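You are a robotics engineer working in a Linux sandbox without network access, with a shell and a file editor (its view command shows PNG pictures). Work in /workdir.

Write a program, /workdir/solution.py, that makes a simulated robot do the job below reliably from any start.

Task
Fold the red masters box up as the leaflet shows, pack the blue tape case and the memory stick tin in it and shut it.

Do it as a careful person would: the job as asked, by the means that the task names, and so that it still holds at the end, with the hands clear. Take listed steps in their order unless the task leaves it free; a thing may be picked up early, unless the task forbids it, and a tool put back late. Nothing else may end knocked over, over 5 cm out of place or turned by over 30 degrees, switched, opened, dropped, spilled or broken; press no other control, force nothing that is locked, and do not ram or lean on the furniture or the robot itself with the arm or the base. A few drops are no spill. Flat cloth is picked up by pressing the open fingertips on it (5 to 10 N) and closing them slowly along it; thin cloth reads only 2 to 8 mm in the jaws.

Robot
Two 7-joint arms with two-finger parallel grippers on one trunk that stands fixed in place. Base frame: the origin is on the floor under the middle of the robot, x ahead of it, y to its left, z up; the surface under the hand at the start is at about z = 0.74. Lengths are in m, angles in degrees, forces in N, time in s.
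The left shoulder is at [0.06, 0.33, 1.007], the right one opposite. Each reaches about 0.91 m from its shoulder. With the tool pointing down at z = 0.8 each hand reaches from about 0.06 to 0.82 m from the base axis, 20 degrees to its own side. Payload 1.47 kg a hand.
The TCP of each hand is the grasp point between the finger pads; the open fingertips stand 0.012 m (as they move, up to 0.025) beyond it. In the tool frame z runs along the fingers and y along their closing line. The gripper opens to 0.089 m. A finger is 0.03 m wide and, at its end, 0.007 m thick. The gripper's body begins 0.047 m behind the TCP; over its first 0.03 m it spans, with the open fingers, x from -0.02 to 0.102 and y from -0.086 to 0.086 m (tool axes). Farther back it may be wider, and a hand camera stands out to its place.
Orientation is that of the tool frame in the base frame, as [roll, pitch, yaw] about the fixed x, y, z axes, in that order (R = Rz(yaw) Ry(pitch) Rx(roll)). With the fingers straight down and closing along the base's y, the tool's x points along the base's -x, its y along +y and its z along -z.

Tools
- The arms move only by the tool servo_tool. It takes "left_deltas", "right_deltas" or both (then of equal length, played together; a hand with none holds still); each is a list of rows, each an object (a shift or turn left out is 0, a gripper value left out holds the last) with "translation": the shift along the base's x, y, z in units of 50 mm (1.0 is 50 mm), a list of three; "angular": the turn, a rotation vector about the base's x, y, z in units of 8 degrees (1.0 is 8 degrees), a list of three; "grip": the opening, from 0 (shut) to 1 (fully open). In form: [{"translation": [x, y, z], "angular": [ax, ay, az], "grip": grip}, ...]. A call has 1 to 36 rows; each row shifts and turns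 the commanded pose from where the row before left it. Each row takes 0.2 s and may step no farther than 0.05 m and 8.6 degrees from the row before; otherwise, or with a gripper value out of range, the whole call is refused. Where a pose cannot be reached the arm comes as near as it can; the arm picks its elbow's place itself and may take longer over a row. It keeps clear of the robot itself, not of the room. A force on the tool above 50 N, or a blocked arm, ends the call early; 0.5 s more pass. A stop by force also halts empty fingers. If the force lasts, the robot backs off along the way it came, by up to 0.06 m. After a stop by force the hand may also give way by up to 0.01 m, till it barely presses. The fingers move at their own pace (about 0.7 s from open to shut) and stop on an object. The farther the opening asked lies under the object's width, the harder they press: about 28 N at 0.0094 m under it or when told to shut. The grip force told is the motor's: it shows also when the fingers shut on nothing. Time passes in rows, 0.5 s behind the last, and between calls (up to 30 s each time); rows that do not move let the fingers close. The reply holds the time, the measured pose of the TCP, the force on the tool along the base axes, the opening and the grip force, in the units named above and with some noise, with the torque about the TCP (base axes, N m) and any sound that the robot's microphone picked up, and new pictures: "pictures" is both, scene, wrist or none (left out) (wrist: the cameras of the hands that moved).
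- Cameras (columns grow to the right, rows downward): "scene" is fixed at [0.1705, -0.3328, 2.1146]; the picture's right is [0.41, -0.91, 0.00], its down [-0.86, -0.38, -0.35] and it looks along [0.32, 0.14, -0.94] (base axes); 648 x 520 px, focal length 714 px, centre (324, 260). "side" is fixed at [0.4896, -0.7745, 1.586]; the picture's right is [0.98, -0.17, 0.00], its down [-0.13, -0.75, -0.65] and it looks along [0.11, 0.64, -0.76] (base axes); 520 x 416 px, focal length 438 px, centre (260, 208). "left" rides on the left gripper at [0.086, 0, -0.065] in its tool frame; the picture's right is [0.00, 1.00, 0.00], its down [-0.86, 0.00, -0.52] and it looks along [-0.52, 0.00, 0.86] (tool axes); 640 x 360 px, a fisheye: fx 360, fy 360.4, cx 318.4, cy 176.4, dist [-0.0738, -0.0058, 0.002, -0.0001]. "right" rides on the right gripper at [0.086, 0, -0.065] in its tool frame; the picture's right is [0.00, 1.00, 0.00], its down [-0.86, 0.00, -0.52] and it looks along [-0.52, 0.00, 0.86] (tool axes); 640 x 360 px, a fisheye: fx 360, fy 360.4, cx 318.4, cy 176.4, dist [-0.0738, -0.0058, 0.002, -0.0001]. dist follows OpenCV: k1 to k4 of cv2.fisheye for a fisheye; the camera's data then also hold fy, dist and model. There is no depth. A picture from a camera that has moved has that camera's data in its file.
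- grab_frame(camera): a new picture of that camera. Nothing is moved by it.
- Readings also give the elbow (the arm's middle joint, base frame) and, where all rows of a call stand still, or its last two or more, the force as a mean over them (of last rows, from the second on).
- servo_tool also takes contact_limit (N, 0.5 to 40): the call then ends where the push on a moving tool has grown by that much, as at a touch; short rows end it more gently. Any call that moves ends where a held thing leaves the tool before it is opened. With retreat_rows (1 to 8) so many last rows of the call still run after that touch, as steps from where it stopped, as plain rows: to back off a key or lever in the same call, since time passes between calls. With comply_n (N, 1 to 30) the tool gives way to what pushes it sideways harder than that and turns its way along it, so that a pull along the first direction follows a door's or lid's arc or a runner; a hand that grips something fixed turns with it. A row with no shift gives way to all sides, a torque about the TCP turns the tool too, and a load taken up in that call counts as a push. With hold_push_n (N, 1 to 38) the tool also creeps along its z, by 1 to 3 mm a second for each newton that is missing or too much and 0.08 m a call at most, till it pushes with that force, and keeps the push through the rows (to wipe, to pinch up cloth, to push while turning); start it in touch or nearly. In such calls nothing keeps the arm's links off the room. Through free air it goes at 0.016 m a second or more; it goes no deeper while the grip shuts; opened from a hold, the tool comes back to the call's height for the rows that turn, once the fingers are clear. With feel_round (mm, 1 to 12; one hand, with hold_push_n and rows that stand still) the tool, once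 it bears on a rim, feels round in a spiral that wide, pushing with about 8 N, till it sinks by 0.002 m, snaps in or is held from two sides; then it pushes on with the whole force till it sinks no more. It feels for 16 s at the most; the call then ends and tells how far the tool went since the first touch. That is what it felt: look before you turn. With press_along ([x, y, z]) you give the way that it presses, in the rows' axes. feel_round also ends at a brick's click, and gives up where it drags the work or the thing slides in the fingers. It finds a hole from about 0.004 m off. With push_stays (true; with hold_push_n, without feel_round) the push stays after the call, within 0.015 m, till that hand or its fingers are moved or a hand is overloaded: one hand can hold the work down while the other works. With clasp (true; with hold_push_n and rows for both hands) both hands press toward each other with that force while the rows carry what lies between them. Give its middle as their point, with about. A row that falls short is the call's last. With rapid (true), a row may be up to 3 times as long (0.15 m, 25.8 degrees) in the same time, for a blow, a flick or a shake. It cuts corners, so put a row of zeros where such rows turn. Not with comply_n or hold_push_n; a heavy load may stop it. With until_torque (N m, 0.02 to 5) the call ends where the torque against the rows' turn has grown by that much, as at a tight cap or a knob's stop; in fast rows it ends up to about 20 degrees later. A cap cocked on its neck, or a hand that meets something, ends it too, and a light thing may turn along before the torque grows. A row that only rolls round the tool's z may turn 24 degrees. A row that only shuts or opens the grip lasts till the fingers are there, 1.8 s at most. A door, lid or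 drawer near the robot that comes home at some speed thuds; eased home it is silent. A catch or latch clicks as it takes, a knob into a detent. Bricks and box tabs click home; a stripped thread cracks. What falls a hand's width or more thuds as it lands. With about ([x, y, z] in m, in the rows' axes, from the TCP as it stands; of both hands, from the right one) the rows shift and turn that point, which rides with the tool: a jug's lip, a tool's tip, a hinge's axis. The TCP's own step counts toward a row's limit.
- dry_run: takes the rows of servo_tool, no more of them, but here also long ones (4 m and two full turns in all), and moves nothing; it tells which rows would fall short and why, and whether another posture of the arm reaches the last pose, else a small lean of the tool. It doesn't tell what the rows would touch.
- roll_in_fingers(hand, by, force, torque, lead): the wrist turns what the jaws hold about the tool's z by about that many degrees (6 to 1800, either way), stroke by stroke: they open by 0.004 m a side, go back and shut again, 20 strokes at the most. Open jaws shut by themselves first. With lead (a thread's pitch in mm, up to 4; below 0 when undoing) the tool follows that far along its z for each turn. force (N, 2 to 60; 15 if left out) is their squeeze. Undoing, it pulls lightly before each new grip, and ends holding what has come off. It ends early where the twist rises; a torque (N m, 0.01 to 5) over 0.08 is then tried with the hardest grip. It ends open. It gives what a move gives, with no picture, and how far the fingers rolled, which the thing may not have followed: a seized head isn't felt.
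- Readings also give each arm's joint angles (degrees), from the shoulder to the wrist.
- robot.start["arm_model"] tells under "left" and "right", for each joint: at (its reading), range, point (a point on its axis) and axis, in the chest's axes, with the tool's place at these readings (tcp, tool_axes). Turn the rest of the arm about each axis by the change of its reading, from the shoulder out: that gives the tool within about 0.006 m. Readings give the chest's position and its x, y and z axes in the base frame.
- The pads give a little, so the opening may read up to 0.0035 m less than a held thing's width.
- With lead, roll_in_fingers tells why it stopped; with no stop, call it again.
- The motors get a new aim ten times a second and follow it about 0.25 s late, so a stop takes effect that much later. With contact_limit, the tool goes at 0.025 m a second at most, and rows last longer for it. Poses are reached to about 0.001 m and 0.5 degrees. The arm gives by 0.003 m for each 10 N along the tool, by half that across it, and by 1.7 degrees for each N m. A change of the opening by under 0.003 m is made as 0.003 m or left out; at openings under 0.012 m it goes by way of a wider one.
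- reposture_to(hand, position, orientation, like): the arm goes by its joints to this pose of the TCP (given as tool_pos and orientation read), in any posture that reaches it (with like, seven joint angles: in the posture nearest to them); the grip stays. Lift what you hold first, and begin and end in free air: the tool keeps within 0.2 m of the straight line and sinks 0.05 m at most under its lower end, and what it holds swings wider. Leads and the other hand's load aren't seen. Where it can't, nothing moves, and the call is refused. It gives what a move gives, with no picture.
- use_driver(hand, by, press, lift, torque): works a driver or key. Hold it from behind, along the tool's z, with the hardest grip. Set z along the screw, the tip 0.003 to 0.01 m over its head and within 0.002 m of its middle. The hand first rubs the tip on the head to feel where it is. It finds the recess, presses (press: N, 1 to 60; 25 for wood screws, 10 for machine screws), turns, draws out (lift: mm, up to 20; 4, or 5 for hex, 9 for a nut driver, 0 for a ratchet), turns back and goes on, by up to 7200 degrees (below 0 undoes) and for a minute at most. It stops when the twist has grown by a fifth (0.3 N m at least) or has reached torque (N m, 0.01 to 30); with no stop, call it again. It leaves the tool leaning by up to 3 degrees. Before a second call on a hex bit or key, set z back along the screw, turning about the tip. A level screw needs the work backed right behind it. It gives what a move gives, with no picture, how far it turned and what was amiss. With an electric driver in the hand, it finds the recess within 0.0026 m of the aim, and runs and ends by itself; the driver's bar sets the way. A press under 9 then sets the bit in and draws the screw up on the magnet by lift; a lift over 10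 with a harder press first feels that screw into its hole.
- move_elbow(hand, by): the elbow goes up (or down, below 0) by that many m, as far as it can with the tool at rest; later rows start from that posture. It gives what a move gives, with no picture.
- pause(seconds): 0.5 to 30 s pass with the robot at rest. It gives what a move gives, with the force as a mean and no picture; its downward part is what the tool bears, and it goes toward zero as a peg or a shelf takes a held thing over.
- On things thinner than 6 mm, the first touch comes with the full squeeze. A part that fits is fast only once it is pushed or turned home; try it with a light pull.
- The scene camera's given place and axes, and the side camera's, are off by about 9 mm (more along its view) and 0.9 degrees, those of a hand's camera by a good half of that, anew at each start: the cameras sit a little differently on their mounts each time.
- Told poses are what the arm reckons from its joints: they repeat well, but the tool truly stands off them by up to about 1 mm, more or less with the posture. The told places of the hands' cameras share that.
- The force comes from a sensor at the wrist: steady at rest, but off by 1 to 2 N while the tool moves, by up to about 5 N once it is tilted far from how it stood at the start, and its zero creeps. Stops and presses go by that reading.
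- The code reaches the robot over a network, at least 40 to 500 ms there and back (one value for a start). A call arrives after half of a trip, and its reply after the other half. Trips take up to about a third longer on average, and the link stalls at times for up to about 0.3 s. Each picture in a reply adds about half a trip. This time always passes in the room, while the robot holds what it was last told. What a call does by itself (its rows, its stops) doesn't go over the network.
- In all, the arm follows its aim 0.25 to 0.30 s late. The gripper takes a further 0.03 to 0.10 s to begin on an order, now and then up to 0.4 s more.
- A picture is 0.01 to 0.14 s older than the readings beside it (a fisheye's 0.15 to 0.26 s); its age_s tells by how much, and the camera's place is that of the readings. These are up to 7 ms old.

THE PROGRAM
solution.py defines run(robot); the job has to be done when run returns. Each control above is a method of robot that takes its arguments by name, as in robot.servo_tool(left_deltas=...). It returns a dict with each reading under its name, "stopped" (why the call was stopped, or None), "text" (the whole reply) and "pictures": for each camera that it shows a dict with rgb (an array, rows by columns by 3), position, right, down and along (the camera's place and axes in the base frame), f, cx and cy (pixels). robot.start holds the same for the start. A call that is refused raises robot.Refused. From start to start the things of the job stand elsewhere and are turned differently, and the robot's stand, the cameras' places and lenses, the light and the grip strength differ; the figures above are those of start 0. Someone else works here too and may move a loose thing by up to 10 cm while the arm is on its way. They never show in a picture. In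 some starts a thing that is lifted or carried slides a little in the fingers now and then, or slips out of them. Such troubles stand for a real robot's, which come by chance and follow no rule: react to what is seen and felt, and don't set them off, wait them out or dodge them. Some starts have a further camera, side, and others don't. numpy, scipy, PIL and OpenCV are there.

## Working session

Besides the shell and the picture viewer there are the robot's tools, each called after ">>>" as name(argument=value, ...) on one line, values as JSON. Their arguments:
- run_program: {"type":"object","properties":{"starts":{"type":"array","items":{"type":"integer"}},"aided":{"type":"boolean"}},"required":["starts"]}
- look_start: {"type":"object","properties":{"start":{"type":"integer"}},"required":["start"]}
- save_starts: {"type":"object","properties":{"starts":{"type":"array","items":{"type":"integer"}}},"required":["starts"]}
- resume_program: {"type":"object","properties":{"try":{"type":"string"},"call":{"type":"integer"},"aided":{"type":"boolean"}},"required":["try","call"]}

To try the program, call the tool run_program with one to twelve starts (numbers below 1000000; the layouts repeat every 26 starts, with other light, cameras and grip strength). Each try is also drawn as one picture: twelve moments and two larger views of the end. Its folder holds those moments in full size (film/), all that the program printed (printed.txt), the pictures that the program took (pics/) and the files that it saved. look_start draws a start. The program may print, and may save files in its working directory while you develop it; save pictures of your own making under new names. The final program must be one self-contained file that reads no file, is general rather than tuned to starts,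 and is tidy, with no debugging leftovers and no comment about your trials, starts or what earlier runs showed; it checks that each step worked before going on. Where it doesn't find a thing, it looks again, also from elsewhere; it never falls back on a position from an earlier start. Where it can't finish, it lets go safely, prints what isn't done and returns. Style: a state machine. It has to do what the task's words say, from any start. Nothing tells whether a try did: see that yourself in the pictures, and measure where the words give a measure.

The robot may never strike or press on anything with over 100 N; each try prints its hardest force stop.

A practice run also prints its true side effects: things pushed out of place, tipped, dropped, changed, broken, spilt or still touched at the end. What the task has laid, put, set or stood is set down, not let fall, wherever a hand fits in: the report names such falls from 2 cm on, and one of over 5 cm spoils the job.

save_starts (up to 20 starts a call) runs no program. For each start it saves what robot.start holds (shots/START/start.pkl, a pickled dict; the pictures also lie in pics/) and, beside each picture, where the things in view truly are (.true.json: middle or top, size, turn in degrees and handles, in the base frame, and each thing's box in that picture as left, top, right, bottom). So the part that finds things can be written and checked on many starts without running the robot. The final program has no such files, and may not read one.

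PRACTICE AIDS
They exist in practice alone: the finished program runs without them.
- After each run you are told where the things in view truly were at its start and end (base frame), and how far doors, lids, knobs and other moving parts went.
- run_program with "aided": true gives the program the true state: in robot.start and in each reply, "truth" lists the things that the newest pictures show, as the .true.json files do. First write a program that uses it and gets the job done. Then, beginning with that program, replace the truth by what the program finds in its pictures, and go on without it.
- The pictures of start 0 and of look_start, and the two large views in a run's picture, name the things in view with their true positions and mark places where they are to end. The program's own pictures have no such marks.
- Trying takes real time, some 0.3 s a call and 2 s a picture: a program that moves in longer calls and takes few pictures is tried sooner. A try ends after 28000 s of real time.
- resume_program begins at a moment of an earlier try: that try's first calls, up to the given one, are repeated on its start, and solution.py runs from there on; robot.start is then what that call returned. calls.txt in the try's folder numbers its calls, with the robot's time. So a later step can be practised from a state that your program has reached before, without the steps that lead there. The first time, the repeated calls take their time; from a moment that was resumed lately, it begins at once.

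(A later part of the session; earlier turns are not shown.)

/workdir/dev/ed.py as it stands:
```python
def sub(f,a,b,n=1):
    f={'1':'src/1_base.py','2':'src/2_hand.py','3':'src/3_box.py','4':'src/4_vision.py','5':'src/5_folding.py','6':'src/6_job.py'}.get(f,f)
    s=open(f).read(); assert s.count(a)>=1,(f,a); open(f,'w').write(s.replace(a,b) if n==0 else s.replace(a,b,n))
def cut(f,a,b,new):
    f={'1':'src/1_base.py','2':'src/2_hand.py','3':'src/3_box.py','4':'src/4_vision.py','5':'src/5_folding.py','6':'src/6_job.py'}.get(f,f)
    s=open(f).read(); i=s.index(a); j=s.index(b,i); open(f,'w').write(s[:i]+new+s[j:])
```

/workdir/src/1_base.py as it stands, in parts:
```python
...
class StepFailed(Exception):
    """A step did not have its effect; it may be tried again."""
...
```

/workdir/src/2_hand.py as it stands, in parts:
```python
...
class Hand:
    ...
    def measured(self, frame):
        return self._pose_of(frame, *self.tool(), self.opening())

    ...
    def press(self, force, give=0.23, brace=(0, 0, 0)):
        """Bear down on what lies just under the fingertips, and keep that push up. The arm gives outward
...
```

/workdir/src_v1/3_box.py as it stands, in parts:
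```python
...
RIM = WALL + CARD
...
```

```bash
cd /workdir && cat src/3_*.py src/4_*.py
```

```text
# ---------------------------------------------------------------- the box

CARD = 3.0
FRONT_HINGE, BACK_HINGE, SIDE_HINGE, EAR_HINGE = -71.5, 71.5, 91.5, 68.0
WALL, WALL_TOP, INNER_WALL = 38.1, 6.8, 35.0
LID_HINGE, FLAP_HINGE, WING_HINGE = 109.6, 242.5, 87.0
WING, FLAP = 29.5, 31.0
RIM = WALL + CARD


def mirrored(half):
    return half + [(x, -y) for x, y in reversed(half)]


def blank_panels():
    """name: (parent, a point on its hinge, the way that it stands out when flat, its outline when flat)"""
    panels = {
        'floor': (None, (BACK_HINGE, 0), (-1, 0), mirrored([(-71.5, 91.5), (71.5, 91.5)])),
        'front': ('floor', (FRONT_HINGE, 0), (-1, 0), mirrored([(-109.6, 91.5), (-71.5, 91.5)])),
        'wall top': ('front', (-109.6, 0), (-1, 0), mirrored([(-116.4, 88.5), (-109.6, 88.5)])),
        'inner': ('wall top', (-116.4, 0), (-1, 0),
                  mirrored([(-152, 32), (-155.3, 36), (-155.3, 64), (-152, 68), (-152, 86), (-116.4, 88.5)])),
        'back': ('floor', (BACK_HINGE, 0), (1, 0), mirrored([(71.5, 91.5), (109.6, 91.5)])),
        'lid': ('back', (LID_HINGE, 0), (1, 0), mirrored([(109.6, 87), (242.5, 87)])),
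        'flap': ('lid', (FLAP_HINGE, 0), (1, 0), mirrored([(242.5, 82.5), (273.3, 70.5)])),
    }
    ears = {-1: [(-68, 95), (-117, 95), (-117, 117.5), (-96.5, 127.5), (-68, 127.5)],
            1: [(68, 95), (114.5, 95), (114.5, 117), (95, 127.5), (68, 127.5)]}
    wing = [(116.5, 87), (117.5, 93), (128, 104.5), (139, 112), (151, 116.7), (226, 116.7), (236.5, 87)]
    for s in (1, -1):
        panels['side', s] = ('floor', (0, s * SIDE_HINGE), (0, s),
                             [(-68, s * 91.5), (-68, s * 129.5), (68, s * 129.5), (68, s * 91.5)])
        panels['wing', s] = ('lid', (0, s * WING_HINGE), (0, s), [(x, s * y) for x, y in wing])
        for end in (1, -1):
            panels['ear', s, end] = (('side', s), (end * EAR_HINGE, 0), (end, 0), [(x, s * y) for x, y in ears[end]])
    return panels


class BoxShape:
    """The card's panels, and points along their borders, for any fold angles."""

    def __init__(self):
        self.panels = blank_panels()
        self.rows, points, normals = {}, [], []
        for name, (_, _, _, outline) in self.panels.items():
            outline, first = np.array(outline, float), len(points)
            sense = np.sign(cv2.contourArea(outline.astype(np.float32), oriented=True))
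            for a, b in zip(outline, np.roll(outline, -1, axis=0)):
                length = np.linalg.norm(b - a)
                count = int(length / 4) + 1
                points += [a + (b - a) * (i + 0.5) / count for i in range(count)]
                normals += [np.array([b[1] - a[1], a[0] - b[0]]) * sense / length] * count
            self.rows[name] = slice(first, len(points))
        self.flat = np.c_[points, np.full(len(points), CARD / 2)]
        self.flat_normals = np.c_[normals, np.zeros(len(points))]

    def folded(self, angles):
        """The border points in the middle of the card, their outward normals and the panels' normals."""
        placed = {None: (np.eye(3), np.zeros(3))}
        points, outward, faces = (np.empty_like(self.flat) for _ in range(3))
        for name, (parent, hinge, out, _) in self.panels.items():
            matrix, shift = placed[parent]
            if angles.get(name):
                fold = lean_turn(-np.array(out) * angles[name]).as_matrix()
                pivot = np.array([*hinge, CARD / 2])
                matrix, shift = matrix @ fold, shift + matrix @ (pivot - fold @ pivot)
            placed[name], rows = (matrix, shift), self.rows[name]
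            points[rows] = self.flat[rows] @ matrix.T + shift
            outward[rows] = self.flat_normals[rows] @ matrix.T
            faces[rows] = matrix[:, 2]
        return points, outward, faces


BOX = BoxShape()


# ---------------------------------------------------------------- seeing

class View:
    """A picture and its camera. mount is the camera's error: a shift and a turn in its own axes."""

    def __init__(self, picture, mount):
        self.rgb = np.asarray(picture['rgb'], np.float32)
        self.lens, self.mount = picture, mount
        self.on_hand = picture.get('model') == 'fisheye'
        self.position = to_mm(picture['position'])
        self.axes = np.array([picture['right'], picture['down'], picture['along']])
        red, green, blue = cv2.split(self.rgb)
        self.redness = np.minimum(red - green, red - 2 * green + blue)
        self.red = cv2.GaussianBlur(self.redness, (0, 0), 0.8) > 0.2 * (red + green) + 4

    def project(self, points, mount=None):
        mount = self.mount if mount is None else mount
        turn = Rotation.from_rotvec(np.radians(mount[3:])).as_matrix()
        seen = ((points - self.position) @ self.axes.T - mount[:3]) @ turn
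        lens = self.lens
        if self.on_hand:
            radius = np.maximum(np.hypot(seen[..., 0], seen[..., 1]), 1e-9)
            angle = np.minimum(np.arctan2(radius, seen[..., 2]), 1.5)
            scale = angle * np.polyval([*lens['dist'][::-1], 1], angle ** 2) / radius
        else:
            scale = 1 / np.maximum(seen[..., 2], 1)
        return seen[..., :2] * scale[..., None] * [lens['f'], lens.get('fy', lens['f'])] + [lens['cx'], lens['cy']]

    def inside(self, pixels, margin=3):
        return np.all((pixels >= margin) & (pixels < np.array(self.rgb.shape[1::-1]) - 1 - margin), axis=-1)

    def from_above(self, frame, half_x, half_y, z, scale):
        """The plane at height z round a frame, with x along the columns and y along the rows, and its points."""
        x, y = np.meshgrid(np.arange(-half_x, half_x + scale / 2, scale), np.arange(-half_y, half_y + scale / 2, scale))
        points = frame.to_world(np.dstack([x, y, np.full_like(x, z)]))
        return sample(self.rgb, self.project(points)), points


def sample(image, pixels):
    pixels = pixels.astype(np.float32)
    return cv2.remap(image, pixels[..., 0], pixels[..., 1], cv2.INTER_LINEAR)


def box_mask(view, pixels):
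    mask = np.zeros(view.red.shape, np.uint8)
    for rows in BOX.rows.values():
        cv2.fillPoly(mask, [np.round(pixels[rows] * 8).astype(np.int32)], 1, shift=3)
    return mask


def match_outline(view, frame, angles, reach):
    """Pair points of the box's expected outline with the red edge found within reach mm of them.
    Gives the points' numbers, their offsets to the seen face, the edges' pixels, the normals in
    mm per pixel, and how many points were looked for where there is light enough to tell."""
    points, outward, faces = BOX.folded(angles)
    eye = frame.to_local(view.position)
    facing = np.sum((eye - points) * faces, axis=1) / np.linalg.norm(eye - points, axis=1)
    offsets = faces * np.sign(facing)[:, None] * CARD / 2
    points = points + offsets
    pixels = view.project(frame.to_world(points))
    along = view.project(frame.to_world(points + np.cross(faces, outward))) - pixels
    normals = along[:, ::-1] * [1, -1] / np.maximum(np.linalg.norm(along, axis=1), 1e-6)[:, None]
    normals *= np.sign(np.sum((view.project(frame.to_world(points + outward)) - pixels) * normals, axis=1))[:, None]
    mm_per_pixel = np.linalg.norm(eye - points, axis=1) / view.lens['f']
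    mask = cv2.dilate(box_mask(view, pixels), np.ones((2, 2), np.uint8)).astype(np.float32)
    beyond = pixels[:, None] + normals[:, None] * np.array([3, 5, 8])[:, None]
    free = (sample(mask, beyond).max(axis=1) < 0.1) & view.inside(pixels, 8) & (np.abs(facing) > 0.2)
    rows = np.flatnonzero(free)
    if len(rows) == 0:
        return rows, offsets[rows], pixels[rows], normals[rows], 0
    span = int(reach / np.median(mm_per_pixel[rows])) + 5
    steps = np.arange(-span, span + 1)
    lines = pixels[rows, None] + normals[rows, None] * steps[:, None]
    redness, colour = sample(view.redness, lines), sample(view.rgb, lines)
    inner, outer = redness[:, :-6], redness[:, 6:]
    card = inner > 0.2 * (colour[:, :-6, 0] + colour[:, :-6, 1]) + 4
    ground = (outer < 0.25 * inner) & (colour[:, 6:].max(axis=2) > 45) & view.inside(lines[:, 6:])
    half = (inner + outer) / 2
    crossing = card & ground & (redness[:, 3:-3] >= half) & (redness[:, 4:-2] < half)
    nearest = np.argmin(np.where(crossing, np.abs(steps[3:-3]), 1e3), axis=1)
    hit = np.flatnonzero(crossing.any(axis=1))
    at = nearest[hit]
    high, low = redness[hit, at + 3], redness[hit, at + 4]
    distance = steps[at + 3] + (high - half[hit, at]) / (high - low)
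    found = rows[hit]
    lit = colour[:, span - 3:span + 4].max(axis=2).min(axis=1) > 50
    return (found, offsets[found], pixels[found] + normals[found] * distance[:, None],
            normals[found] * mm_per_pixel[found, None], int(np.sum(lit | crossing.any(axis=1))))


def fit_box(views, frame, angles, loose=(), calibrate=False, reaches=(14, 7, 4, 3)):
    """Fit the box's place, the fold angles named in loose and, with calibrate, the cameras'
    mounts to the red outline. Gives the frame, the angles, and the points that fit: number and share."""
    mounts = list({id(view.mount): view.mount for view in views}.values()) if calibrate else []
    start = np.array([frame.x, frame.y, frame.yaw, *[angles[name] for name in loose], *np.zeros(6 * len(mounts))], float)
    spread = np.array([100, 100, 30, *[10] * len(loose), *[4, 4, 4, 0.5, 0.5, 0.5] * len(mounts)])

    def unpack(values):
        own = {id(mount): values[3 + len(loose) + 6 * i:][:6] for i, mount in enumerate(mounts)}
        return Frame(*values[:3]), {**angles, **dict(zip(loose, values[3:]))}, own

    def gaps(values):
        place, folds, own = unpack(values)
        points = BOX.folded(folds)[0]
        return np.concatenate([
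            np.sum((view.project(place.to_world(points[rows] + offsets), own.get(id(view.mount))) - pixels) * normals, axis=1)
            for view, (rows, offsets, pixels, normals, _) in zip(views, matches)])

    values = start.copy()
    for reach in reaches:
        place, folds, _ = unpack(values)
        matches = [match_outline(view, place, folds, reach) for view in views]
        for _ in range(4):
            gap = gaps(values)
            slopes = np.array([gaps(values + 0.01 * unit) - gap for unit in np.eye(len(values))]).T / 0.01
            weights = 1 / (1 + (gap / (reach / 4)) ** 2) ** 2 / 2
            values += np.linalg.solve(slopes.T @ (slopes * weights[:, None]) + np.diag(1.0 / spread ** 2),
                                      (start - values) / spread ** 2 - slopes.T @ (weights * gap))
            values[3:3 + len(loose)] = np.maximum(values[3:3 + len(loose)], -3)
        for mount in mounts:
            mount[:] = unpack(values)[2][id(mount)]
    fitting = int(np.sum(np.abs(gaps(values)) < 2))
    return (*unpack(values)[:2], fitting, fitting / max(1, sum(match[4] for match in matches)))


def stray_red(view, frame, angles):
    """The share of the box's red patch in a view that lies well outside its expected outline."""
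    mask = box_mask(view, view.project(frame.to_world(BOX.folded(angles)[0])))
    labels = cv2.connectedComponents(view.red.astype(np.uint8))[1]
    patch = np.isin(labels, labels[view.red & (mask > 0)])
    return 1 - np.sum(patch & (cv2.dilate(mask, np.ones((15, 15))) > 0)) / max(1, np.sum(patch))


def search_box(view, angles, yaws):
    """A rough place for the box, at one of these yaws, from its red patch in a view of the whole table, or None."""
    area = Frame(600, 0)
    points = view.from_above(area, 400, 560, CARD, 8)[1]
    red = sample(view.red.astype(np.float32), view.project(points)) > 0.5
    count, labels, stats, _ = cv2.connectedComponentsWithStats(
        cv2.morphologyEx(red.astype(np.uint8), cv2.MORPH_CLOSE, np.ones((2, 2), np.uint8)))
    if count < 2:
        return None
    middle = points[labels == 1 + np.argmax(stats[1:, cv2.CC_STAT_AREA])].mean(axis=0)
    shape = BOX.folded(angles)[0]
    seen = cv2.blur(view.red.astype(np.float32), (3, 3)) - 0.5
    best, best_score = None, 0
    for yaw in yaws:
        origin = middle - turn_z(yaw).apply((shape.min(axis=0) + shape.max(axis=0)) / 2)
        pixels = view.project(Frame(*origin[:2], yaw).to_world(shape))
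        mask = box_mask(view, pixels)
        left, top, width, height = cv2.boundingRect(mask)
        if width == 0:
            continue
        around = np.pad(seen, 25)[top:top + height + 50, left:left + width + 50]
        scores = cv2.matchTemplate(around, mask[top:top + height, left:left + width].astype(np.float32), cv2.TM_CCORR)
        _, score, _, shift = cv2.minMaxLoc(scores)
        if score > best_score:
            base = view.project(origin)
            slopes = np.array([view.project(origin + unit) - base for unit in np.eye(3)[:2]]).T
            best, best_score = Frame(*(origin[:2] + np.linalg.solve(slopes, np.array(shift) - 25)), yaw), score
    return best


SHARP, FAIR, FAINT = 0.2, 0.15, 0.05


class Item:
    """A flat thing to pack. Its frame has x along its length. label is the size of a label in the
    middle of its top, which shows where the top itself is as grey as the table."""

    def __init__(self, name, size, blue, label=None):
        self.name, self.blue = name, blue
        self.length, self.width, self.height = size
        self.outlines = [size[:2], label] if label else [size[:2]]
        self.frame = None

    def corners(self):
        return self.frame.to_world([(a * self.length / 2, b * self.width / 2, 0) for a in (1, -1) for b in (1, -1)])


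def top_edges(view, item, frame, reach, scale):
    """For each spot within reach mm of frame: how well the item's top would fit the edges in the view if it
    lay there along frame's x, and how sharp the fainter pair of them is. Gives the two maps and their spots."""
    rim = int(item.length / 2 / scale) + 4
    half = (int(reach / scale) + rim) * scale
    image, points = view.from_above(frame, half, half, item.height, scale)
    seen = cv2.erode(image.any(axis=2).astype(np.uint8), np.ones((7, 7), np.uint8))
    image = np.log(cv2.GaussianBlur(image, (0, 0), 1.2 if scale < 2 else 0.7) + 20)
    slopes = [np.gradient(image, axis=axis) * seen[..., None] for axis in (0, 1)]
    slack = np.ones((1, max(3, int(3.5 / scale))))

    def edge_pair(axis, distance, length):
        band = int((length / 2 - 8) / scale) * 2 + 1
        slope = cv2.blur(slopes[axis], (1, band) if axis else (band, 1))
        edges = cv2.dilate(np.sqrt(np.linalg.norm(slope, axis=2) / scale), slack if axis else slack.T)
        apart = round(distance / 2 / scale)
        return (np.roll(edges, apart, axis) * np.roll(edges, -apart, axis))[rim:-rim, rim:-rim]

    pairs = np.array([(edge_pair(1, length, width), edge_pair(0, width, length)) for length, width in item.outlines])
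    return pairs.prod(axis=1).max(axis=0), pairs.min(axis=1).max(axis=0), points[rim:-rim, rim:-rim]


def search_item(view, item, area, half_x, half_y):
    """The places in the area where the item may lie, best first."""
    peaks, tried, places = [], [], []
    for yaw in range(0, 180, 6):
        _, score, points = top_edges(view, item, Frame(area.x, area.y, yaw), np.hypot(half_x, half_y), 2)
        score *= np.all(np.abs(area.to_local(points))[..., :2] < [half_x, half_y], axis=2)
        best = (score > FAINT / 2) & (score == cv2.dilate(score, np.ones((15, 15))))
        peaks += [(value, Frame(x, y, yaw)) for value, (x, y, _) in zip(score[best], points[best])]
    for _, frame in sorted(peaks, key=lambda peak: -peak[0]):
        if len(tried) < 12 and not any(frame.distance(other) < 20 for other in tried) \
                and colours_fit(view, item, frame):
            tried.append(frame)
            places.append(fit_item(view, item, frame, 5, 6))
    least = SHARP if view.on_hand else FAINT
    return [frame for frame, sharpness in sorted(places, key=lambda place: -place[1])
            if sharpness > least and colours_fit(view, item, frame)]


def fit_item(view, item, frame, reach=20, turn=40):
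    """The place near frame where the item's top shows best, and how sharp its edges are there."""
    for scale, reach, turns in ((1, reach, np.arange(-turn, turn + 1, 3)), (0.5, 4, np.arange(-3, 3.1, 0.5))):
        results = []
        for yaw in frame.yaw + turns:
            score, sharpness, points = top_edges(view, item, Frame(frame.x, frame.y, yaw), reach, scale)
            best = np.unravel_index(np.argmax(cv2.GaussianBlur(score, (0, 0), 1 / scale)), score.shape)
            results.append((score[best], sharpness[best], *points[best][:2], yaw))
        _, sharpness, *place = max(results)
        frame = Frame(*place)
    return frame, sharpness


def colours_fit(view, item, frame):
    """Both items bear a light label. Glare may hide the tape case's blue, but the tin never shows any."""
    red, green, blue = cv2.split(view.from_above(frame, item.length / 2 - 3, item.width / 2 - 3, item.height, 1)[0] + 10)
    is_blue = np.mean(blue / red > 1.5 * np.percentile(blue / red, 25)) > 0.035
    labelled = np.percentile(green, 75) > 0.9 * np.median(view.rgb[::4, ::4, 1]) and np.mean(red > 1.6 * green) < 0.05
    return labelled and (item.blue or not is_blue)
```

```bash
cd /workdir && cat src/5_*.py
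```

```text
# ---------------------------------------------------------------- folding moves, in the box's frame

def lift_edge(hand, box, hinge, out, length, azimuth):
    """Raise a panel that lies flat: push a pad against its free edge, and follow the edge upward."""
    push = 15

    def pad(distance, z):
        return corner([*(hinge + out * distance), z], out * 20, azimuth, out * 7, 40)

    def height():
        return hand.measured(box)[2] - pad(0, 0)[2]

    distance, z = length + 12, -1.5
    hand.lower(box, pad(distance, 4))
    free = hand.force(box)
    for advance in [9] + [4] * 9:
        hand.move(box, pad(distance, z), step=3, still=2)
        force = hand.force(box) - free
        z = max(-6, z + np.clip((force[2] - 5) * 0.4, -1.5, 1.5))
        if force[:2] @ out > push - 1.5:
            break
        distance -= advance if advance > 4 else min(advance, push - force[:2] @ out)
    else:
        raise StepFailed('the pad found no edge to push')
    ground, reached = height(), 0
    z += 0.4 * np.clip(force[2], 0, 5)
    for angle in (7, 15, 24, 34, 45, 56):
        felt = (hand.force(box) - free)[:2] @ out
        if felt < 4:
            break
        z += max(0, length * sin(angle) - height() + ground)
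        distance -= np.clip(push * cos(angle) - felt + 1, -2, 6) + length * (cos(reached) - cos(angle))
        reached = angle
        hand.move(box, pad(distance, z), step=3, still=2)
    hand.move(box, [pad(length + 6, length * 0.7), pad(length + 10, 45)], step=15)
    if reached < 34:
        raise StepFailed('the edge slipped off the pad')


def overfold(hand, box, hinge, out, length, azimuth, top):
    """Push a raised panel over to the angle top with the shut fingers, and hold it till its crease has set."""
    half = abs(out @ [cos(azimuth), sin(azimuth)]) * 8 + 7

    def finger(distance, z):
        return tip(*(hinge + out * (distance + half)), z, azimuth)

    def behind(angle, radius=length - 7):
        return finger(radius * cos(angle) + 1.5 * sin(angle), 1.5 + radius * sin(angle) - 1.5 * cos(angle))

    hand.lower(box, finger(length + 6, 4))
    hand.move(box, [finger(length - 4, 4), finger(length * cos(45) - 4, 8), finger(length * cos(65) - 3, 16)], step=4)
    height = behind(top, length)[2]
    end = finger(length * cos(top) - 6, height)
    hand.move(box, [behind(angle) for angle in np.linspace(90, top - 15, 5)] + [end], step=6, still=4)
    for _ in range(3):
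        short = hand.measured(box)[2] - height
        if short < 0.5:
            break
        end[2] -= short
        hand.move(box, end, still=3)
    hand.wait(3)
    hand.move(box, [changed(end, length + 8), finger(10, 70)], step=6)


def fold_ear(hand, box, side, end):
    """Sweep an ear of a standing side inward, well past square."""
    def behind(angle, z=None):
        along, normal = np.array([end * cos(angle), -side * sin(angle)]), np.array([end * sin(angle), side * cos(angle)])
        place = [end * EAR_HINGE, side * 93] + 28 * along + (1.5 + np.abs(normal) @ [7, 15]) * normal
        return tip(*place, z or np.interp(angle, [60, 110, 130], [6, 14, 7]), 90 * side)

    hand.lower(box, behind(-55))
    hand.move(box, [behind(angle) for angle in range(-45, 146, 10)], still=12)
    hand.move(box, [behind(angle) for angle in range(125, 59, -20)] + [behind(60, 70)])


def square_side(hand, box, side):
    """Nudge a side inward till its ears stand on the floor."""
    hand.lower(box, tip(0, side * 122, 30, 90 * side))
    hand.move(box, tip(0, side * 103, 30, 90 * side), step=2, contact_limit=4)
    hand.move(box, [tip(0, side * 122, 32, 90 * side), tip(0, side * 130, 70, 90 * side)])


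def strip_point(folds, distance, offset=1.5):
    """A point (x, z) on the outer face of the inner wall, for the three fold angles of the front strip."""
    point, angle = np.array([FRONT_HINGE, 1.5]), 0
    for fold, length in zip(folds, (WALL, WALL_TOP, distance)):
        angle += fold
        point = point + length * np.array([-cos(angle), sin(angle)])
    return point + offset * np.array([-sin(angle), -cos(angle)])


def raise_front(hand, box):
    """Raise the flat front strip. One finger lifts its edge a little by friction, the other gets under it."""
    def fingers(x, z, drop=0, twist=0, lean=0):
        return corner([x - 25 * abs(sin(twist)), 0, z - drop * 22 / 51], (15, 0), -twist,
                      (lean, -np.degrees(np.arcsin(drop / 51))), 44)

    def under(angle):
        if angle > 70:
            x, z = strip_point((angle, 0, 0), 17)
            return fingers(x + 4, z, lean=-20)
        lean, depth = np.interp(angle, [10, 30], [0, 20]), np.interp(angle, [10, 50], [8, 18])
        x, z = strip_point((angle, 0, 0), INNER_WALL + 0.6)
        return fingers(x + depth * sin(lean) + np.interp(angle, [10, 30], [6, 4]), z - depth * cos(lean), lean=-lean)

    hand.lower(box, fingers(-160, 4, twist=5))
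    free = hand.force(box)
    hand.move(box, fingers(-160, -2, twist=5), step=2, still=2)
    ground, x = hand.measured(box)[2] - 0.3, -149
    for _ in range(5):
        hand.move(box, fingers(x, ground, twist=5), step=3, still=2)
        missing = 8 + (hand.force(box) - free)[0]
        if missing < 1.5:
            break
        x += min(4, missing)
    else:
        raise StepFailed('the finger found no edge to push')
    hand.move(box, fingers(x + 1, ground + 15, 11, 5), step=3, still=1)
    hand.move(box, [fingers(x + 1, ground + 15, 11, twist) for twist in (2.5, 0, -2.5, -5)], still=1)
    hand.move(box, [fingers(x + 1, ground + 5, 0, -5), fingers(x + 1, ground + 5)], step=5, still=1)
    hand.move(box, [under(angle) for angle in (15, 20, 25, 30, 40, 50, 60, 70, 80, 90)], step=6, still=3)
    hand.move(box, [under(angle) for angle in (70, 50, 35)] + [fingers(-165, 45)], step=15)


def crease_wall_top(hand, box):
    """Pinch the raised strip just above its first crease, and bend it there by bringing the front wall down.
    Gives the box's frame as the fingers felt it."""
    def on_strip(front, lean):
        x, z = strip_point((front, 90 + lean - front, 0), 3.2 - WALL_TOP, 0)
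        return tip(x, 0, z, -90, (lean, 0))

    upright = widened(on_strip(90, 0), 60)
    hand.lower(box, upright - [42, 0, 0, 0, 0, 0, 0])
    hand.move(box, upright, step=8, still=2)
    hand.take(0, CARD)
    hand.move(box, [on_strip(front, min(27, 90 - front)) for front in np.linspace(80, 6, 9)], step=5)
    hand.wait(4)
    x, _, z = hand.measured(box)[:3] - 3.2 * np.array([sin(27), 0, cos(27)])
    shift = np.clip(x + np.sqrt(max(0, WALL ** 2 - (z - 1.5) ** 2)) - FRONT_HINGE, -4, 4)
    hand.move(box, [on_strip(front, 27) for front in range(20, 71, 10)], step=5, still=4)
    hand.release()
    hand.move(box, hand.aimed(box) + [20, 0, 45, 0, 0, 0, 0], step=10)
    return Frame(*box.to_world([shift, 0, 0])[:2], box.yaw)


def roll_inner_wall(hand, box):
    """With one pad outside the front wall, draw the inner wall down and against it with the other."""
    def pad(x, z, lean, width=None):
        width = width or (x + 78) / cos(lean)
        return corner([x, 0, z], (width / 2, 0), -90, (lean, 0), width)

    arc = [pad(FRONT_HINGE - 6 + 58 * sin(angle), 58 * cos(angle), -27, 40) for angle in range(-50, 31, 10)]
    hand.travel(box, arc[0], 95)
    hand.move(box, arc, step=5, still=1)
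    for z, lean in ((41, -20), (32, -15), (22, -8), (12, 0), (4, 0)):
        hand.move(box, pad(-48, z, lean), step=3, still=2)
    for z in (6, 11, 16, 21):
        hand.move(box, tip(-68, 0, z, -90), step=2.5, still=4)
        if hand.opening() < 10.5:
            break
    thickness = hand.opening()
    hand.grip(44)
    hand.rise(75)
    if not 5 < thickness < 12:
        raise StepFailed('the inner wall did not come down')


def press_tabs_home(hand, box):
    """Press on the front wall's top; over each tab as well, if they have not both clicked."""
    for y in (0, 50, -50):
        hand.travel(box, tip(-66, y, 52, -90), 60)
        hand.move(box, tip(-66, y, 20, -90), step=2, contact_limit=8)
        hand.press(30)
        hand.rise(70)
        if hand.clicks >= 2:
            return


def crease_back_wall(hand, box):
    """With the front wall in the fingers, tip the tray up about the back wall's crease and down again."""
    x, y, z, azimuth = hand.aimed(box)[:4]
    path = [corner([BACK_HINGE + (1.5 - z) * -sin(angle), y, 1.5 + (z - 1.5) * cos(angle)], (BACK_HINGE - x, 0),
                   azimuth, (angle, 0)) for angle in range(0, 61, 5)]
    try:
        hand.move(box, path, step=15, still=5)
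    finally:
        hand.move(box, [pose for pose in path[::-1] if pose[4] < hand.aimed(box)[4] + 3], step=15, still=1)


def flatten_lid(hand, box, back):
    """Press the lid on the table and keep it there."""
    def on_lid(angle):
        return corner([BACK_HINGE + 88 * cos(angle), 0, 5 + 88 * sin(angle)], (-7, 0), -90, (-28, 0))

    hand.travel(box, on_lid(back + 15))
    hand.move(box, [on_lid(angle) for angle in np.linspace(back + 15, 0, 6)], step=6, still=2)
    hand.press(35, give=0)


def lid_point(back, lid, distance):
    """A point (x, z) on the lid's outer face."""
    angle = back + lid
    return np.array([BACK_HINGE + WALL * cos(back) + distance * cos(angle) + 1.5 * sin(angle),
                     1.5 + WALL * sin(back) + distance * sin(angle) - 1.5 * cos(angle)])


def raise_lid(pusher, holder, box, back, lid):
    """Swing the lid up and half way over, while the holder keeps the front wall on the table."""
    def finger(point):
        return corner([point[0], 0, point[1]], (-15, 0), 0, (15, 0))

    under_edge = [lid_point(angle, lid, 134.4) - 25 * np.array([sin(15), cos(15)]) for angle in np.arange(back, 76 - lid, 5)]
    path = under_edge + [lid_point(89, angle, 110) for angle in (0, 10, 20, 30, 40)]
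    pusher.park(190)
    holder.lower(box, tip(-75, 0, 47, 180, (-20, 0)))
    holder.press(15, give=0)
    pusher.lower(box, finger(path[0] + [20, -5]))
    pusher.move(box, [finger(point) for point in path], step=10)


def tuck_lid(pusher, guide, box):
    """The pusher's open fingers bring the lid down and back the box, while the guide pushes the flap in."""
    lean, width, backing = 25, 58, BACK_HINGE + 3

    def cupped(lid):
        x = backing - width * cos(lean)
        return corner([x, 0, RIM + (BACK_HINGE - x) * cos(lid + 1) / sin(lid + 1)], (-width / 2, 0), -90, (lean, 0), width)

    def lower_lid(lid):
        goal = cupped(lid)
        pose = changed(pusher.aimed(box), goal[2] + pusher.aimed(box)[2] - pusher.measured(box)[2])
        for _ in range(4):
            pusher.move(box, pose, step=3, still=2)
            short = pusher.measured(box)[2] - goal[2]
            if short < 0.8:
                return
            if pusher.force(box)[2] > 22:
                break
            pose[2] -= min(5, 1.3 * short)
        raise StepFailed('the lid jams')

    def ramp(x, z=45):
        return corner([x, 0, z], (15, 0), 180, (-6, 0))

    x, z = lid_point(90, 40, 80)
    pusher.move(box, [corner([x, 0, z], (-7, 0), -90, (lean, 0)), changed(cupped(42), cupped(42)[2] + 3)], step=5, still=2)
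    guide.fly(box, [tip(-78, 0, 50, 180, (-20, 0)), tip(-108, 0, 52, 180, (-15, 0))], step=5)
    guide.fly(box, ramp(-90), step=10)
    guide.holding = False
    lower_lid(71)
    x = -54
    for _ in range(4):
        guide.move(box, ramp(x), step=4, still=2)
        pusher.reading = guide.reading
        short = ramp(-57)[0] - guide.measured(box)[0] + pusher.measured(box)[0] - cupped(71)[0]
        if short < 1:
            break
        x += min(6, 1.3 * short)
    lower_lid(80)
    guide.move(box, [ramp(-75), ramp(-130, 80)], step=6)
    lower_lid(87.5)
    pusher.wait(2)
    pusher.move(box, [pusher.aimed(box) + [3, 0, 12, 0, 0, 0, 0], pusher.aimed(box) + [10, 0, 50, 0, 0, 0, 0]], step=5)
```

```bash
cd /workdir && cat src/6_*.py
```

```text
# ---------------------------------------------------------------- the job

SIDES_PLACE, LID_PLACE = Frame(500, 140, 0), Frame(510, -30, 90)
TAPE_ASIDE, TIN_ASIDE = Frame(520, 440, 0), Frame(500, -330, 90)
TABLE = Frame(510, 0)
LOW, OVER_RIM = 17, RIM + 6
LID_PANELS = (('wing', 1), ('wing', -1), 'flap')

Fold = namedtuple('Fold', 'hinge out length top least')
FOLDS = {'flap': Fold(np.array([FLAP_HINGE, 0]), np.array([1, 0]), FLAP, 130, 62),
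         **{('wing', s): Fold(np.array([190, s * WING_HINGE]), np.array([0, s]), WING, 160, 85) for s in (1, -1)},
         **{('side', s): Fold(np.array([0, s * SIDE_HINGE]), np.array([0, s]), WALL, 148, 81) for s in (1, -1)}}


def side_stages(side):
    return [{('side', side): angle, ('ear', side, 1): ear, ('ear', side, -1): ear}
            for angle, ear in ((0, 0), (28, 0), (60, 0), (87, -15))]


def front_stage(front, top, inner, sides):
    return {'front': front, 'wall top': top, 'inner': inner, ('side', 1): sides, ('side', -1): sides}


FRONT_STAGES = [front_stage(*angles) for angles in ((0, 0, 0, 85), (22, 0, 0, 85), (44, 1, 1, 82), (33, 57, 0, 81),
                                                    (52, 60, 45, 86), (89, 87, 92, 89))]
SHUT = {'back': 88, 'lid': 94}
LID_STAGES = [{'back': back, 'lid': lid} for back, lid in ((20, 0), (50, 25), (52, 55), (85, 55), (88, 75))] + [SHUT]


class Job:
    """What is known of the things, and one method for each state. A state looks, and answers True
    if its goal is met. If not, it acts, and is then entered again."""

    def __init__(self, robot):
        self.robot = robot
        self.left, self.right = Hand(robot, 'left'), Hand(robot, 'right')
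        self.hands = {1: self.left, -1: self.right}
        self.fixed_cameras = [name for name in ('scene', 'side') if name in robot.start['pictures']]
        self.mounts = {name: np.zeros(6) for name in ('left', 'right', 'scene', 'side')}
        self.tape = Item('tape case', (80, 57, 16), blue=True)
        self.tin = Item('tin', (94, 44, 17), blue=False, label=(79, 32.5))
        self.box, self.angles = None, dict.fromkeys(BOX.panels, 0)
        self.pressed = set()

    # looking

    def view(self, camera):
        return View(self.robot.grab_frame(camera=camera)['pictures'][camera], self.mounts[camera])

    def view_from(self, hand, frame, x, y, z, azimuth):
        hand.travel(frame, tip(*hand.nearest_in_reach(frame, x, y), z, azimuth, width=FULL_OPENING))
        return self.view(hand.name)

    def find_box(self):
        """Search the whole table for the box."""
        self.let_go()
        yaws = self.box.yaw + np.arange(-70, 71, 5) if self.box else range(-180, 180, 5)
        for camera in self.fixed_cameras:
            view = self.view(camera)
            frame = search_box(view, self.angles, yaws)
            if frame:
                frame, _, count, _ = fit_box([view], frame, self.angles)
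                if count > 60:
                    self.box = frame
                    return
        raise StepFailed('the box is not to be seen')

    def fit(self, view, loose=(), stages=(), least=0.7, reaches=(14, 7, 4, 3)):
        """Fit the box to a view. From each list of stages (fold angles) the one that fits best is taken."""
        frame, angles = self.box, self.angles
        for options in stages or [[{}]]:
            fits = [fit_box([view], frame, {**angles, **option}, loose, reaches=reaches) for option in options]
            frame, angles, count, share = max(fits, key=lambda fit: fit[3])
        if count < 40 or share < least:
            raise StepFailed('the box does not look as expected')
        self.box, self.angles = frame, angles

    def overview(self, hand):
        """A view along the box from the end that is nearer to the robot, with the other hand out of the way."""
        self.hands[-hand.side].park()
        if cos(self.box.yaw) < -0.5:
            return self.view_from(hand, self.box, 90, 0, 190, 0)
        return self.view_from(hand, self.box, -50, 0, 190, 180)

    def measure_box(self, hand, loose=(), stages=(), least=0.7):
        """Measure the box, and search for it anew if it has been moved."""
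        try:
            self.fit(self.overview(hand), loose, stages, least)
        except StepFailed:
            self.find_box()
            self.fit(self.overview(hand), loose, stages, least, reaches=(40, 20, 10, 5, 3))

    def guesses(self, item):
        if item.frame:
            yield item.frame
        self.let_go()
        for camera in self.fixed_cameras:
            yield from search_item(self.view(camera), item, TABLE, 230, 560)[:2]
        yield from (Frame(490, y) for y in (400, 270, 140, 10, -120, -250, -380))

    def find_item(self, item):
        """Look where the item was, then where the fixed cameras show its like, then all along the table."""
        other = (self.tin if item is self.tape else self.tape).frame
        for guess in self.guesses(item):
            hand = self.hands[1 if guess.y > 0 else -1]
            self.hands[-hand.side].park()
            view = self.view_from(hand, WORLD, min(guess.x, 560), guess.y + 15 * hand.side, 150, 90 * hand.side)
            for place in search_item(view, item, Frame(guess.x, guess.y), 200, 160):
                if other is None or place.distance(other) > 40:
                    item.frame = place
                    return hand
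        raise StepFailed(f'the {item.name} is not to be seen')

    # handling the items

    def floor_under(self, frame):
        x, y, _ = np.abs(self.box.to_local(frame.origin))
        return CARD * (x < BACK_HINGE and y < SIDE_HINGE)

    def pick(self, hand, item):
        """Grip the item across its width, looking at it again from just above."""
        for _ in range(5):
            floor = self.floor_under(item.frame)
            pose = tip(item.frame.x, item.frame.y, 3 + floor, either_way(item.frame.yaw, 50 * hand.side), width=item.width)
            width = item.width + (14 if floor else 28)
            hand.travel(WORLD, changed(pose, 55, width))
            frame, sharpness = fit_item(self.view(hand.name), item, item.frame)
            if sharpness < FAIR:
                hand = self.find_item(item)
                continue
            still, item.frame = frame.distance(item.frame) < 6, frame
            if still:
                pose[:2] = frame.x, frame.y
                hand.lower(WORLD, widened(pose, width))
                hand.take(item.width - 7, item.width - 1)
                return hand
        raise StepFailed(f'the {item.name} does not lie still')

    def carry(self, hand, item, stations):
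        """Take the item through the stations (frame, height), set it down at the last one and let go."""
        start = hand.aimed(WORLD)
        ground = start[2] - self.floor_under(item.frame)
        path = [tip(frame.x, frame.y, ground + height, either_way(frame.yaw, 50 * hand.side), width=hand.width)
                for frame, height in stations]
        try:
            hand.move(WORLD, changed(start, path[0][2]), step=12)
            hand.move(WORLD, path, step=25)
            hand.check_load()
        finally:
            item.frame = Frame(*hand.measured(WORLD)[[0, 1, 3]])
        hand.set_down()

    def put_aside(self, hand, item, goal):
        self.carry(self.pick(hand, item), item, [(goal, LOW)])

    def is_packed(self, item):
        x, y, _ = self.box.to_local(item.corners()).T
        return -54 < x.min() and x.max() < 69 and np.abs(y).max() < 83

    def pack(self, item, y):
        """Lay the item in the tray at y. From beyond the lid it goes round the lid's far side."""
        def at(x, y, yaw):
            return Frame(*self.box.to_world([x, y, 0])[:2], self.box.yaw + yaw)

        self.bring_box(self.right, LID_PLACE, ['back'])
        hand = self.find_item(item)
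        place = self.box.to_local(item.frame.origin)
        if self.is_packed(item) and abs(place[1] - y) < 9:
            return True
        stations = [(at(8, y, 0), OVER_RIM)]
        if place[0] > 130:
            stations[:0] = [(at(min(place[0], 370), -155, -90), LOW), (at(110, -155, -90), LOW),
                            (at(100, -155, -90), OVER_RIM)]
        self.carry(self.pick(hand, item), item, stations)

    # handling the box

    def check_held_box(self, worker, viewpoint, stages=()):
        """Measure the box again, now that the other hand presses it on the table."""
        expected = self.box
        self.fit(self.view_from(worker, self.box, *viewpoint), stages=stages, least=0.5)
        if not self.box.near(expected, 12, 4):
            raise StepFailed('the box has moved')

    def hold_for_side(self, worker, side):
        holder = self.hands[-worker.side]
        holder.lower(self.box, tip(0, -40 * side, 11, -90 * side, (0, -16 * side), 50))
        holder.press(35, give=0.33, brace=self.box.turn.apply([0, 6.5 * side, 0]))
        self.check_held_box(worker, (30, 130 * side, 170, 90 * side))

    def pinch(self, hand, pose, thickness):
        hand.lower(self.box, widened(pose, 36))
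        hand.take(0, thickness)

    def bring_box(self, hand, goal, loose=(), stages=()):
        """Measure the box and, if it is not at the goal, slide it there by a standing side."""
        for _ in range(4):
            self.measure_box(hand, loose, stages)
            if self.box.near(goal, 15, 6):
                return
            side = 1 if self.angles['side', 1] > 70 else -1
            self.box = start = Frame(self.box.x, self.box.y, wrap(self.box.yaw, 120))
            reversed_ = bool(start.yaw - goal.yaw > 100)
            self.right.park()
            self.pinch(self.left, tip(0, side * 92, 14, -180 * reversed_), CARD)
            grip = self.left.aimed(start)
            try:
                self.left.slide_with(start, [Frame(500, 80, start.yaw), Frame(500, 80, 0)] * reversed_ + [goal])
            finally:
                x, y, _, azimuth = self.left.aimed(WORLD)[:4]
                yaw = wrap(azimuth - grip[3])
                self.box = Frame(*Frame(x, y, yaw).to_world(-grip[:3])[:2], yaw)
            self.left.release()
        raise StepFailed('the box does not follow the hand')

    def is_folded(self, name):
        """Card springs back. A panel that falls just short is folded once more, and may then stay a little short."""
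        return self.angles[name] > FOLDS[name].least - 5 * (name in self.pressed)

    def fold_panel(self, hand, box, name, lifting_azimuth, pushing_azimuth):
        hinge, out, length, top, least = FOLDS[name]
        if self.angles[name] < 17:
            lift_edge(hand, box, hinge, out, length, lifting_azimuth)
        elif self.angles[name] > least - 12:
            self.pressed.add(name)
            top += 6
        overfold(hand, box, hinge, out, length, pushing_azimuth, top)
        self.angles[name] = least

    def fold_side(self, worker, side, place=None):
        holder, name = self.hands[-worker.side], ('side', side)
        if place:
            self.bring_box(holder, place, [name], [side_stages(side)])
        else:
            self.measure_box(holder, [name], [side_stages(side)])
        if self.is_folded(name):
            return True
        self.hold_for_side(worker, side)
        self.fold_panel(worker, self.box, name, either_way(self.box.yaw, 0) - self.box.yaw, 90 * side)

    def fold_ears(self, side):
        worker, holder = self.hands[side], self.hands[-side]
        ears = [('ear', side, end) for end in (-1, 1)]
        stages = [[{ear: -15}, {ear: 83}] for ear in ears]
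        self.bring_box(holder, SIDES_PLACE, [('side', side)], stages)
        self.fit(self.view_from(holder, self.box, 0, -40 * side, 150, -90 * side), [('side', side)], stages, 0.6)
        ears = [ear for ear in ears if self.angles[ear] < 70]
        if not ears and ('ears', side) in self.pressed:
            return True
        self.hold_for_side(worker, side)
        for ear in ears:
            fold_ear(worker, self.box, *ear[1:])
            self.angles[ear] = 83
        square_side(worker, self.box, side)
        self.pressed.add(('ears', side))

    # the states

    def survey(self):
        """Find the blank, and learn from its outline how the hands' cameras sit on their mounts."""
        for hand in self.hands.values():
            hand.reposture(hand.parking)
            hand.fly(WORLD, hand.parking)
            self.mounts[hand.name][:] = 0
        self.box = None
        self.find_box()
        middle, views = Frame(*self.box.to_world([60, 0, 0])[:2]), []
        for hand in (self.right, self.left):
            for x, y, azimuth in ((-50, 110, 90), (-160, 20, 185), (-110, -30, 250))[:2 + (hand is self.left)]:
                views.append(self.view_from(hand, middle, x, y * hand.side, 200, azimuth * hand.side))
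            hand.park()
        self.box = fit_box(views, self.box, self.angles, reaches=(40, 20, 10))[0]
        self.box, _, count, share = fit_box(views, self.box, self.angles, calibrate=True)
        return count > 400 and share > 0.7

    def clear_tape_away(self):
        hand = self.find_item(self.tape)
        if self.tape.frame.distance(TAPE_ASIDE) < 25:
            return True
        self.put_aside(hand, self.tape, TAPE_ASIDE)

    def clear_tin_away(self):
        hand = self.find_item(self.tin)
        if self.tin.corners()[:, 1].max() < -255:
            return True
        self.put_aside(hand, self.tin, TIN_ASIDE)

    def fold_first_side(self):
        return self.fold_side(self.left, 1 if cos(self.box.yaw) > 0 else -1)

    def fold_right_side(self):
        return self.is_folded(('side', -1)) or self.fold_side(self.right, -1, SIDES_PLACE)

    def fold_left_side(self):
        return self.is_folded(('side', 1)) or self.fold_side(self.left, 1, SIDES_PLACE)

    def fold_right_ears(self):
        return self.fold_ears(-1)

    def fold_left_ears(self):
        return self.fold_ears(1)

    def fold_front(self):
        holder, worker, viewpoint = self.left, self.right, (-130, 0, 150, 180)
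        self.bring_box(holder, LID_PLACE, stages=[FRONT_STAGES])
        if self.angles['inner'] > 80 and 'tabs' in self.pressed:
            return True
        holder.lower(self.box, tip(45, 0, 12, 0, (28, 0), 30))
        holder.press(35)
        self.check_held_box(worker, viewpoint, [FRONT_STAGES])
        if self.angles['front'] < 15:
            raise_front(worker, self.box)
            self.fit(self.view_from(worker, self.box, *viewpoint), ['front'], [FRONT_STAGES[:3]], 0.5)
            if self.angles['front'] < 15:
                raise StepFailed('the front wall has not risen')
        if self.angles['wall top'] < 30:
            self.box = crease_wall_top(worker, self.box)
        if self.angles['inner'] < 80:
            roll_inner_wall(worker, self.box)
        press_tabs_home(worker, self.box)
        self.pressed.add('tabs')

    def fold_back_wall(self):
        self.bring_box(self.right, LID_PLACE, ['back'], [[{'back': 0}, {'back': 20}]])
        if self.angles['back'] > 14:
            return True
        self.pinch(self.right, tip(-68, 30, 18, -90), 8.5)
        crease_back_wall(self.right, self.box)
        self.right.release()

    def fold_wings_and_flap(self):
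        holder, worker = self.right, self.left
        stages = [[{name: angle} for angle in (0, 27, 60, 85)] for name in LID_PANELS]
        self.bring_box(holder, LID_PLACE, ['back'], stages)
        self.fit(self.view_from(holder, self.box, 185, 0, 190, 180), ['back', *LID_PANELS], stages)
        panels = [name for name in LID_PANELS if not self.is_folded(name)]
        if not panels:
            return True
        flatten_lid(holder, self.box, self.angles['back'])
        view = self.view_from(worker, self.box, 260, 0, 170, 0)
        box, _, _, share = fit_box([view], self.box, {**self.angles, 'floor': self.angles['back']}, ['floor', 'back'])
        if share < 0.5 or not box.near(self.box, 15, 4):
            raise StepFailed('the box has moved')
        for name in panels:
            beyond_lid = tip(300, FOLDS[name].out[1] * 110, 70, 0)
            worker.travel(box, beyond_lid, 70)
            self.fold_panel(worker, box, name, -90 if name == 'flap' else 0, 0)
            worker.travel(box, beyond_lid, 70)
        worker.park()
        holder.rise()

    def pack_tape(self):
        return self.pack(self.tape, 36)

    def pack_tin(self):
        return self.pack(self.tin, -40)

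    def shut_lid(self):
        self.measure_box(self.right, ['back', 'lid'], [LID_STAGES], least=0.6)
        if 'lid' in self.pressed:
            self.right.park()
            view = self.view_from(self.left, self.box, 0, 60, 190, 90)
            frame, angles, _, share = fit_box([view], self.box, {**self.angles, **SHUT})
            if share > 0.6 and stray_red(view, frame, angles) < 0.015:
                return True
        self.pressed.add('lid')
        raise_lid(self.left, self.right, self.box, self.angles['back'], self.angles['lid'])
        tuck_lid(self.left, self.right, self.box)

    def let_go(self, height=110):
        """Set down what is held and take both hands away, the one that holds the box down last."""
        for hand in sorted(self.hands.values(), key=lambda hand: hand.holding):
            try:
                hand.set_down()
                hand.park(height)
            except (StepFailed, self.robot.Refused) as trouble:
                print(f'letting go: {trouble}')


STATES = ('survey', 'clear_tape_away', 'clear_tin_away', 'fold_first_side', 'fold_right_side', 'fold_left_side',
          'fold_right_ears', 'fold_left_ears', 'fold_front', 'fold_back_wall', 'fold_wings_and_flap',
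          'pack_tape', 'pack_tin', 'shut_lid')
MOST_VISITS = 6


def run(robot):
    job, state, visits = Job(robot), 0, 0
    while state < len(STATES) and visits < MOST_VISITS:
        try:
            done = getattr(job, STATES[state])()
        except (StepFailed, robot.Refused) as trouble:
            print(f'{STATES[state]}: {trouble}')
            job.let_go(190)
            done = False
        state, visits = (state + 1, 0) if done else (state, visits + 1)
    job.let_go(190)
    if state < len(STATES):
        print('Not done:', ', '.join(STATES[state:]).replace('_', ' '))
    else:
        print('The box is folded, packed and shut.')
```

```bash
cd /workdir && python3 - <<'EOF'
import sys
sys.path.insert(0,'dev')
from ed import sub
sub('5',"""    holder.press(15, give=0)
    pusher.lower""","""    holder.press(15, give=0)
    if holder.measured(box)[2] < RIM - 9:
        raise StepFailed('the front wall is not under the fingers')
    pusher.lower""")
EOF
awk 'length>120{print FILENAME": "FNR": "$0}' src/*.py
```

```text
src/4_vision.py: 96:     start = np.array([frame.x, frame.y, frame.yaw, *[angles[name] for name in loose], *np.zeros(6 * len(mounts))], float)
src/4_vision.py: 107:             np.sum((view.project(place.to_world(points[rows] + offsets), own.get(id(view.mount))) - pixels) * normals, axis=1)
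src/4_vision.py: 237:     red, green, blue = cv2.split(view.from_above(frame, item.length / 2 - 3, item.width / 2 - 3, item.height, 1)[0] + 10)
src/5_folding.py: 70:         along, normal = np.array([end * cos(angle), -side * sin(angle)]), np.array([end * sin(angle), side * cos(angle)])
src/5_folding.py: 215:     under_edge = [lid_point(angle, lid, 134.4) - 25 * np.array([sin(15), cos(15)]) for angle in np.arange(back, 76 - lid, 5)]
src/5_folding.py: 232:         return corner([x, 0, RIM + (BACK_HINGE - x) * cos(lid + 1) / sin(lid + 1)], (-width / 2, 0), -90, (lean, 0), width)
src/5_folding.py: 251:     pusher.move(box, [corner([x, 0, z], (-7, 0), -90, (lean, 0)), changed(cupped(42), cupped(42)[2] + 3)], step=5, still=2)
src/6_job.py: 126:             pose = tip(item.frame.x, item.frame.y, 3 + floor, either_way(item.frame.yaw, 50 * hand.side), width=item.width)
```

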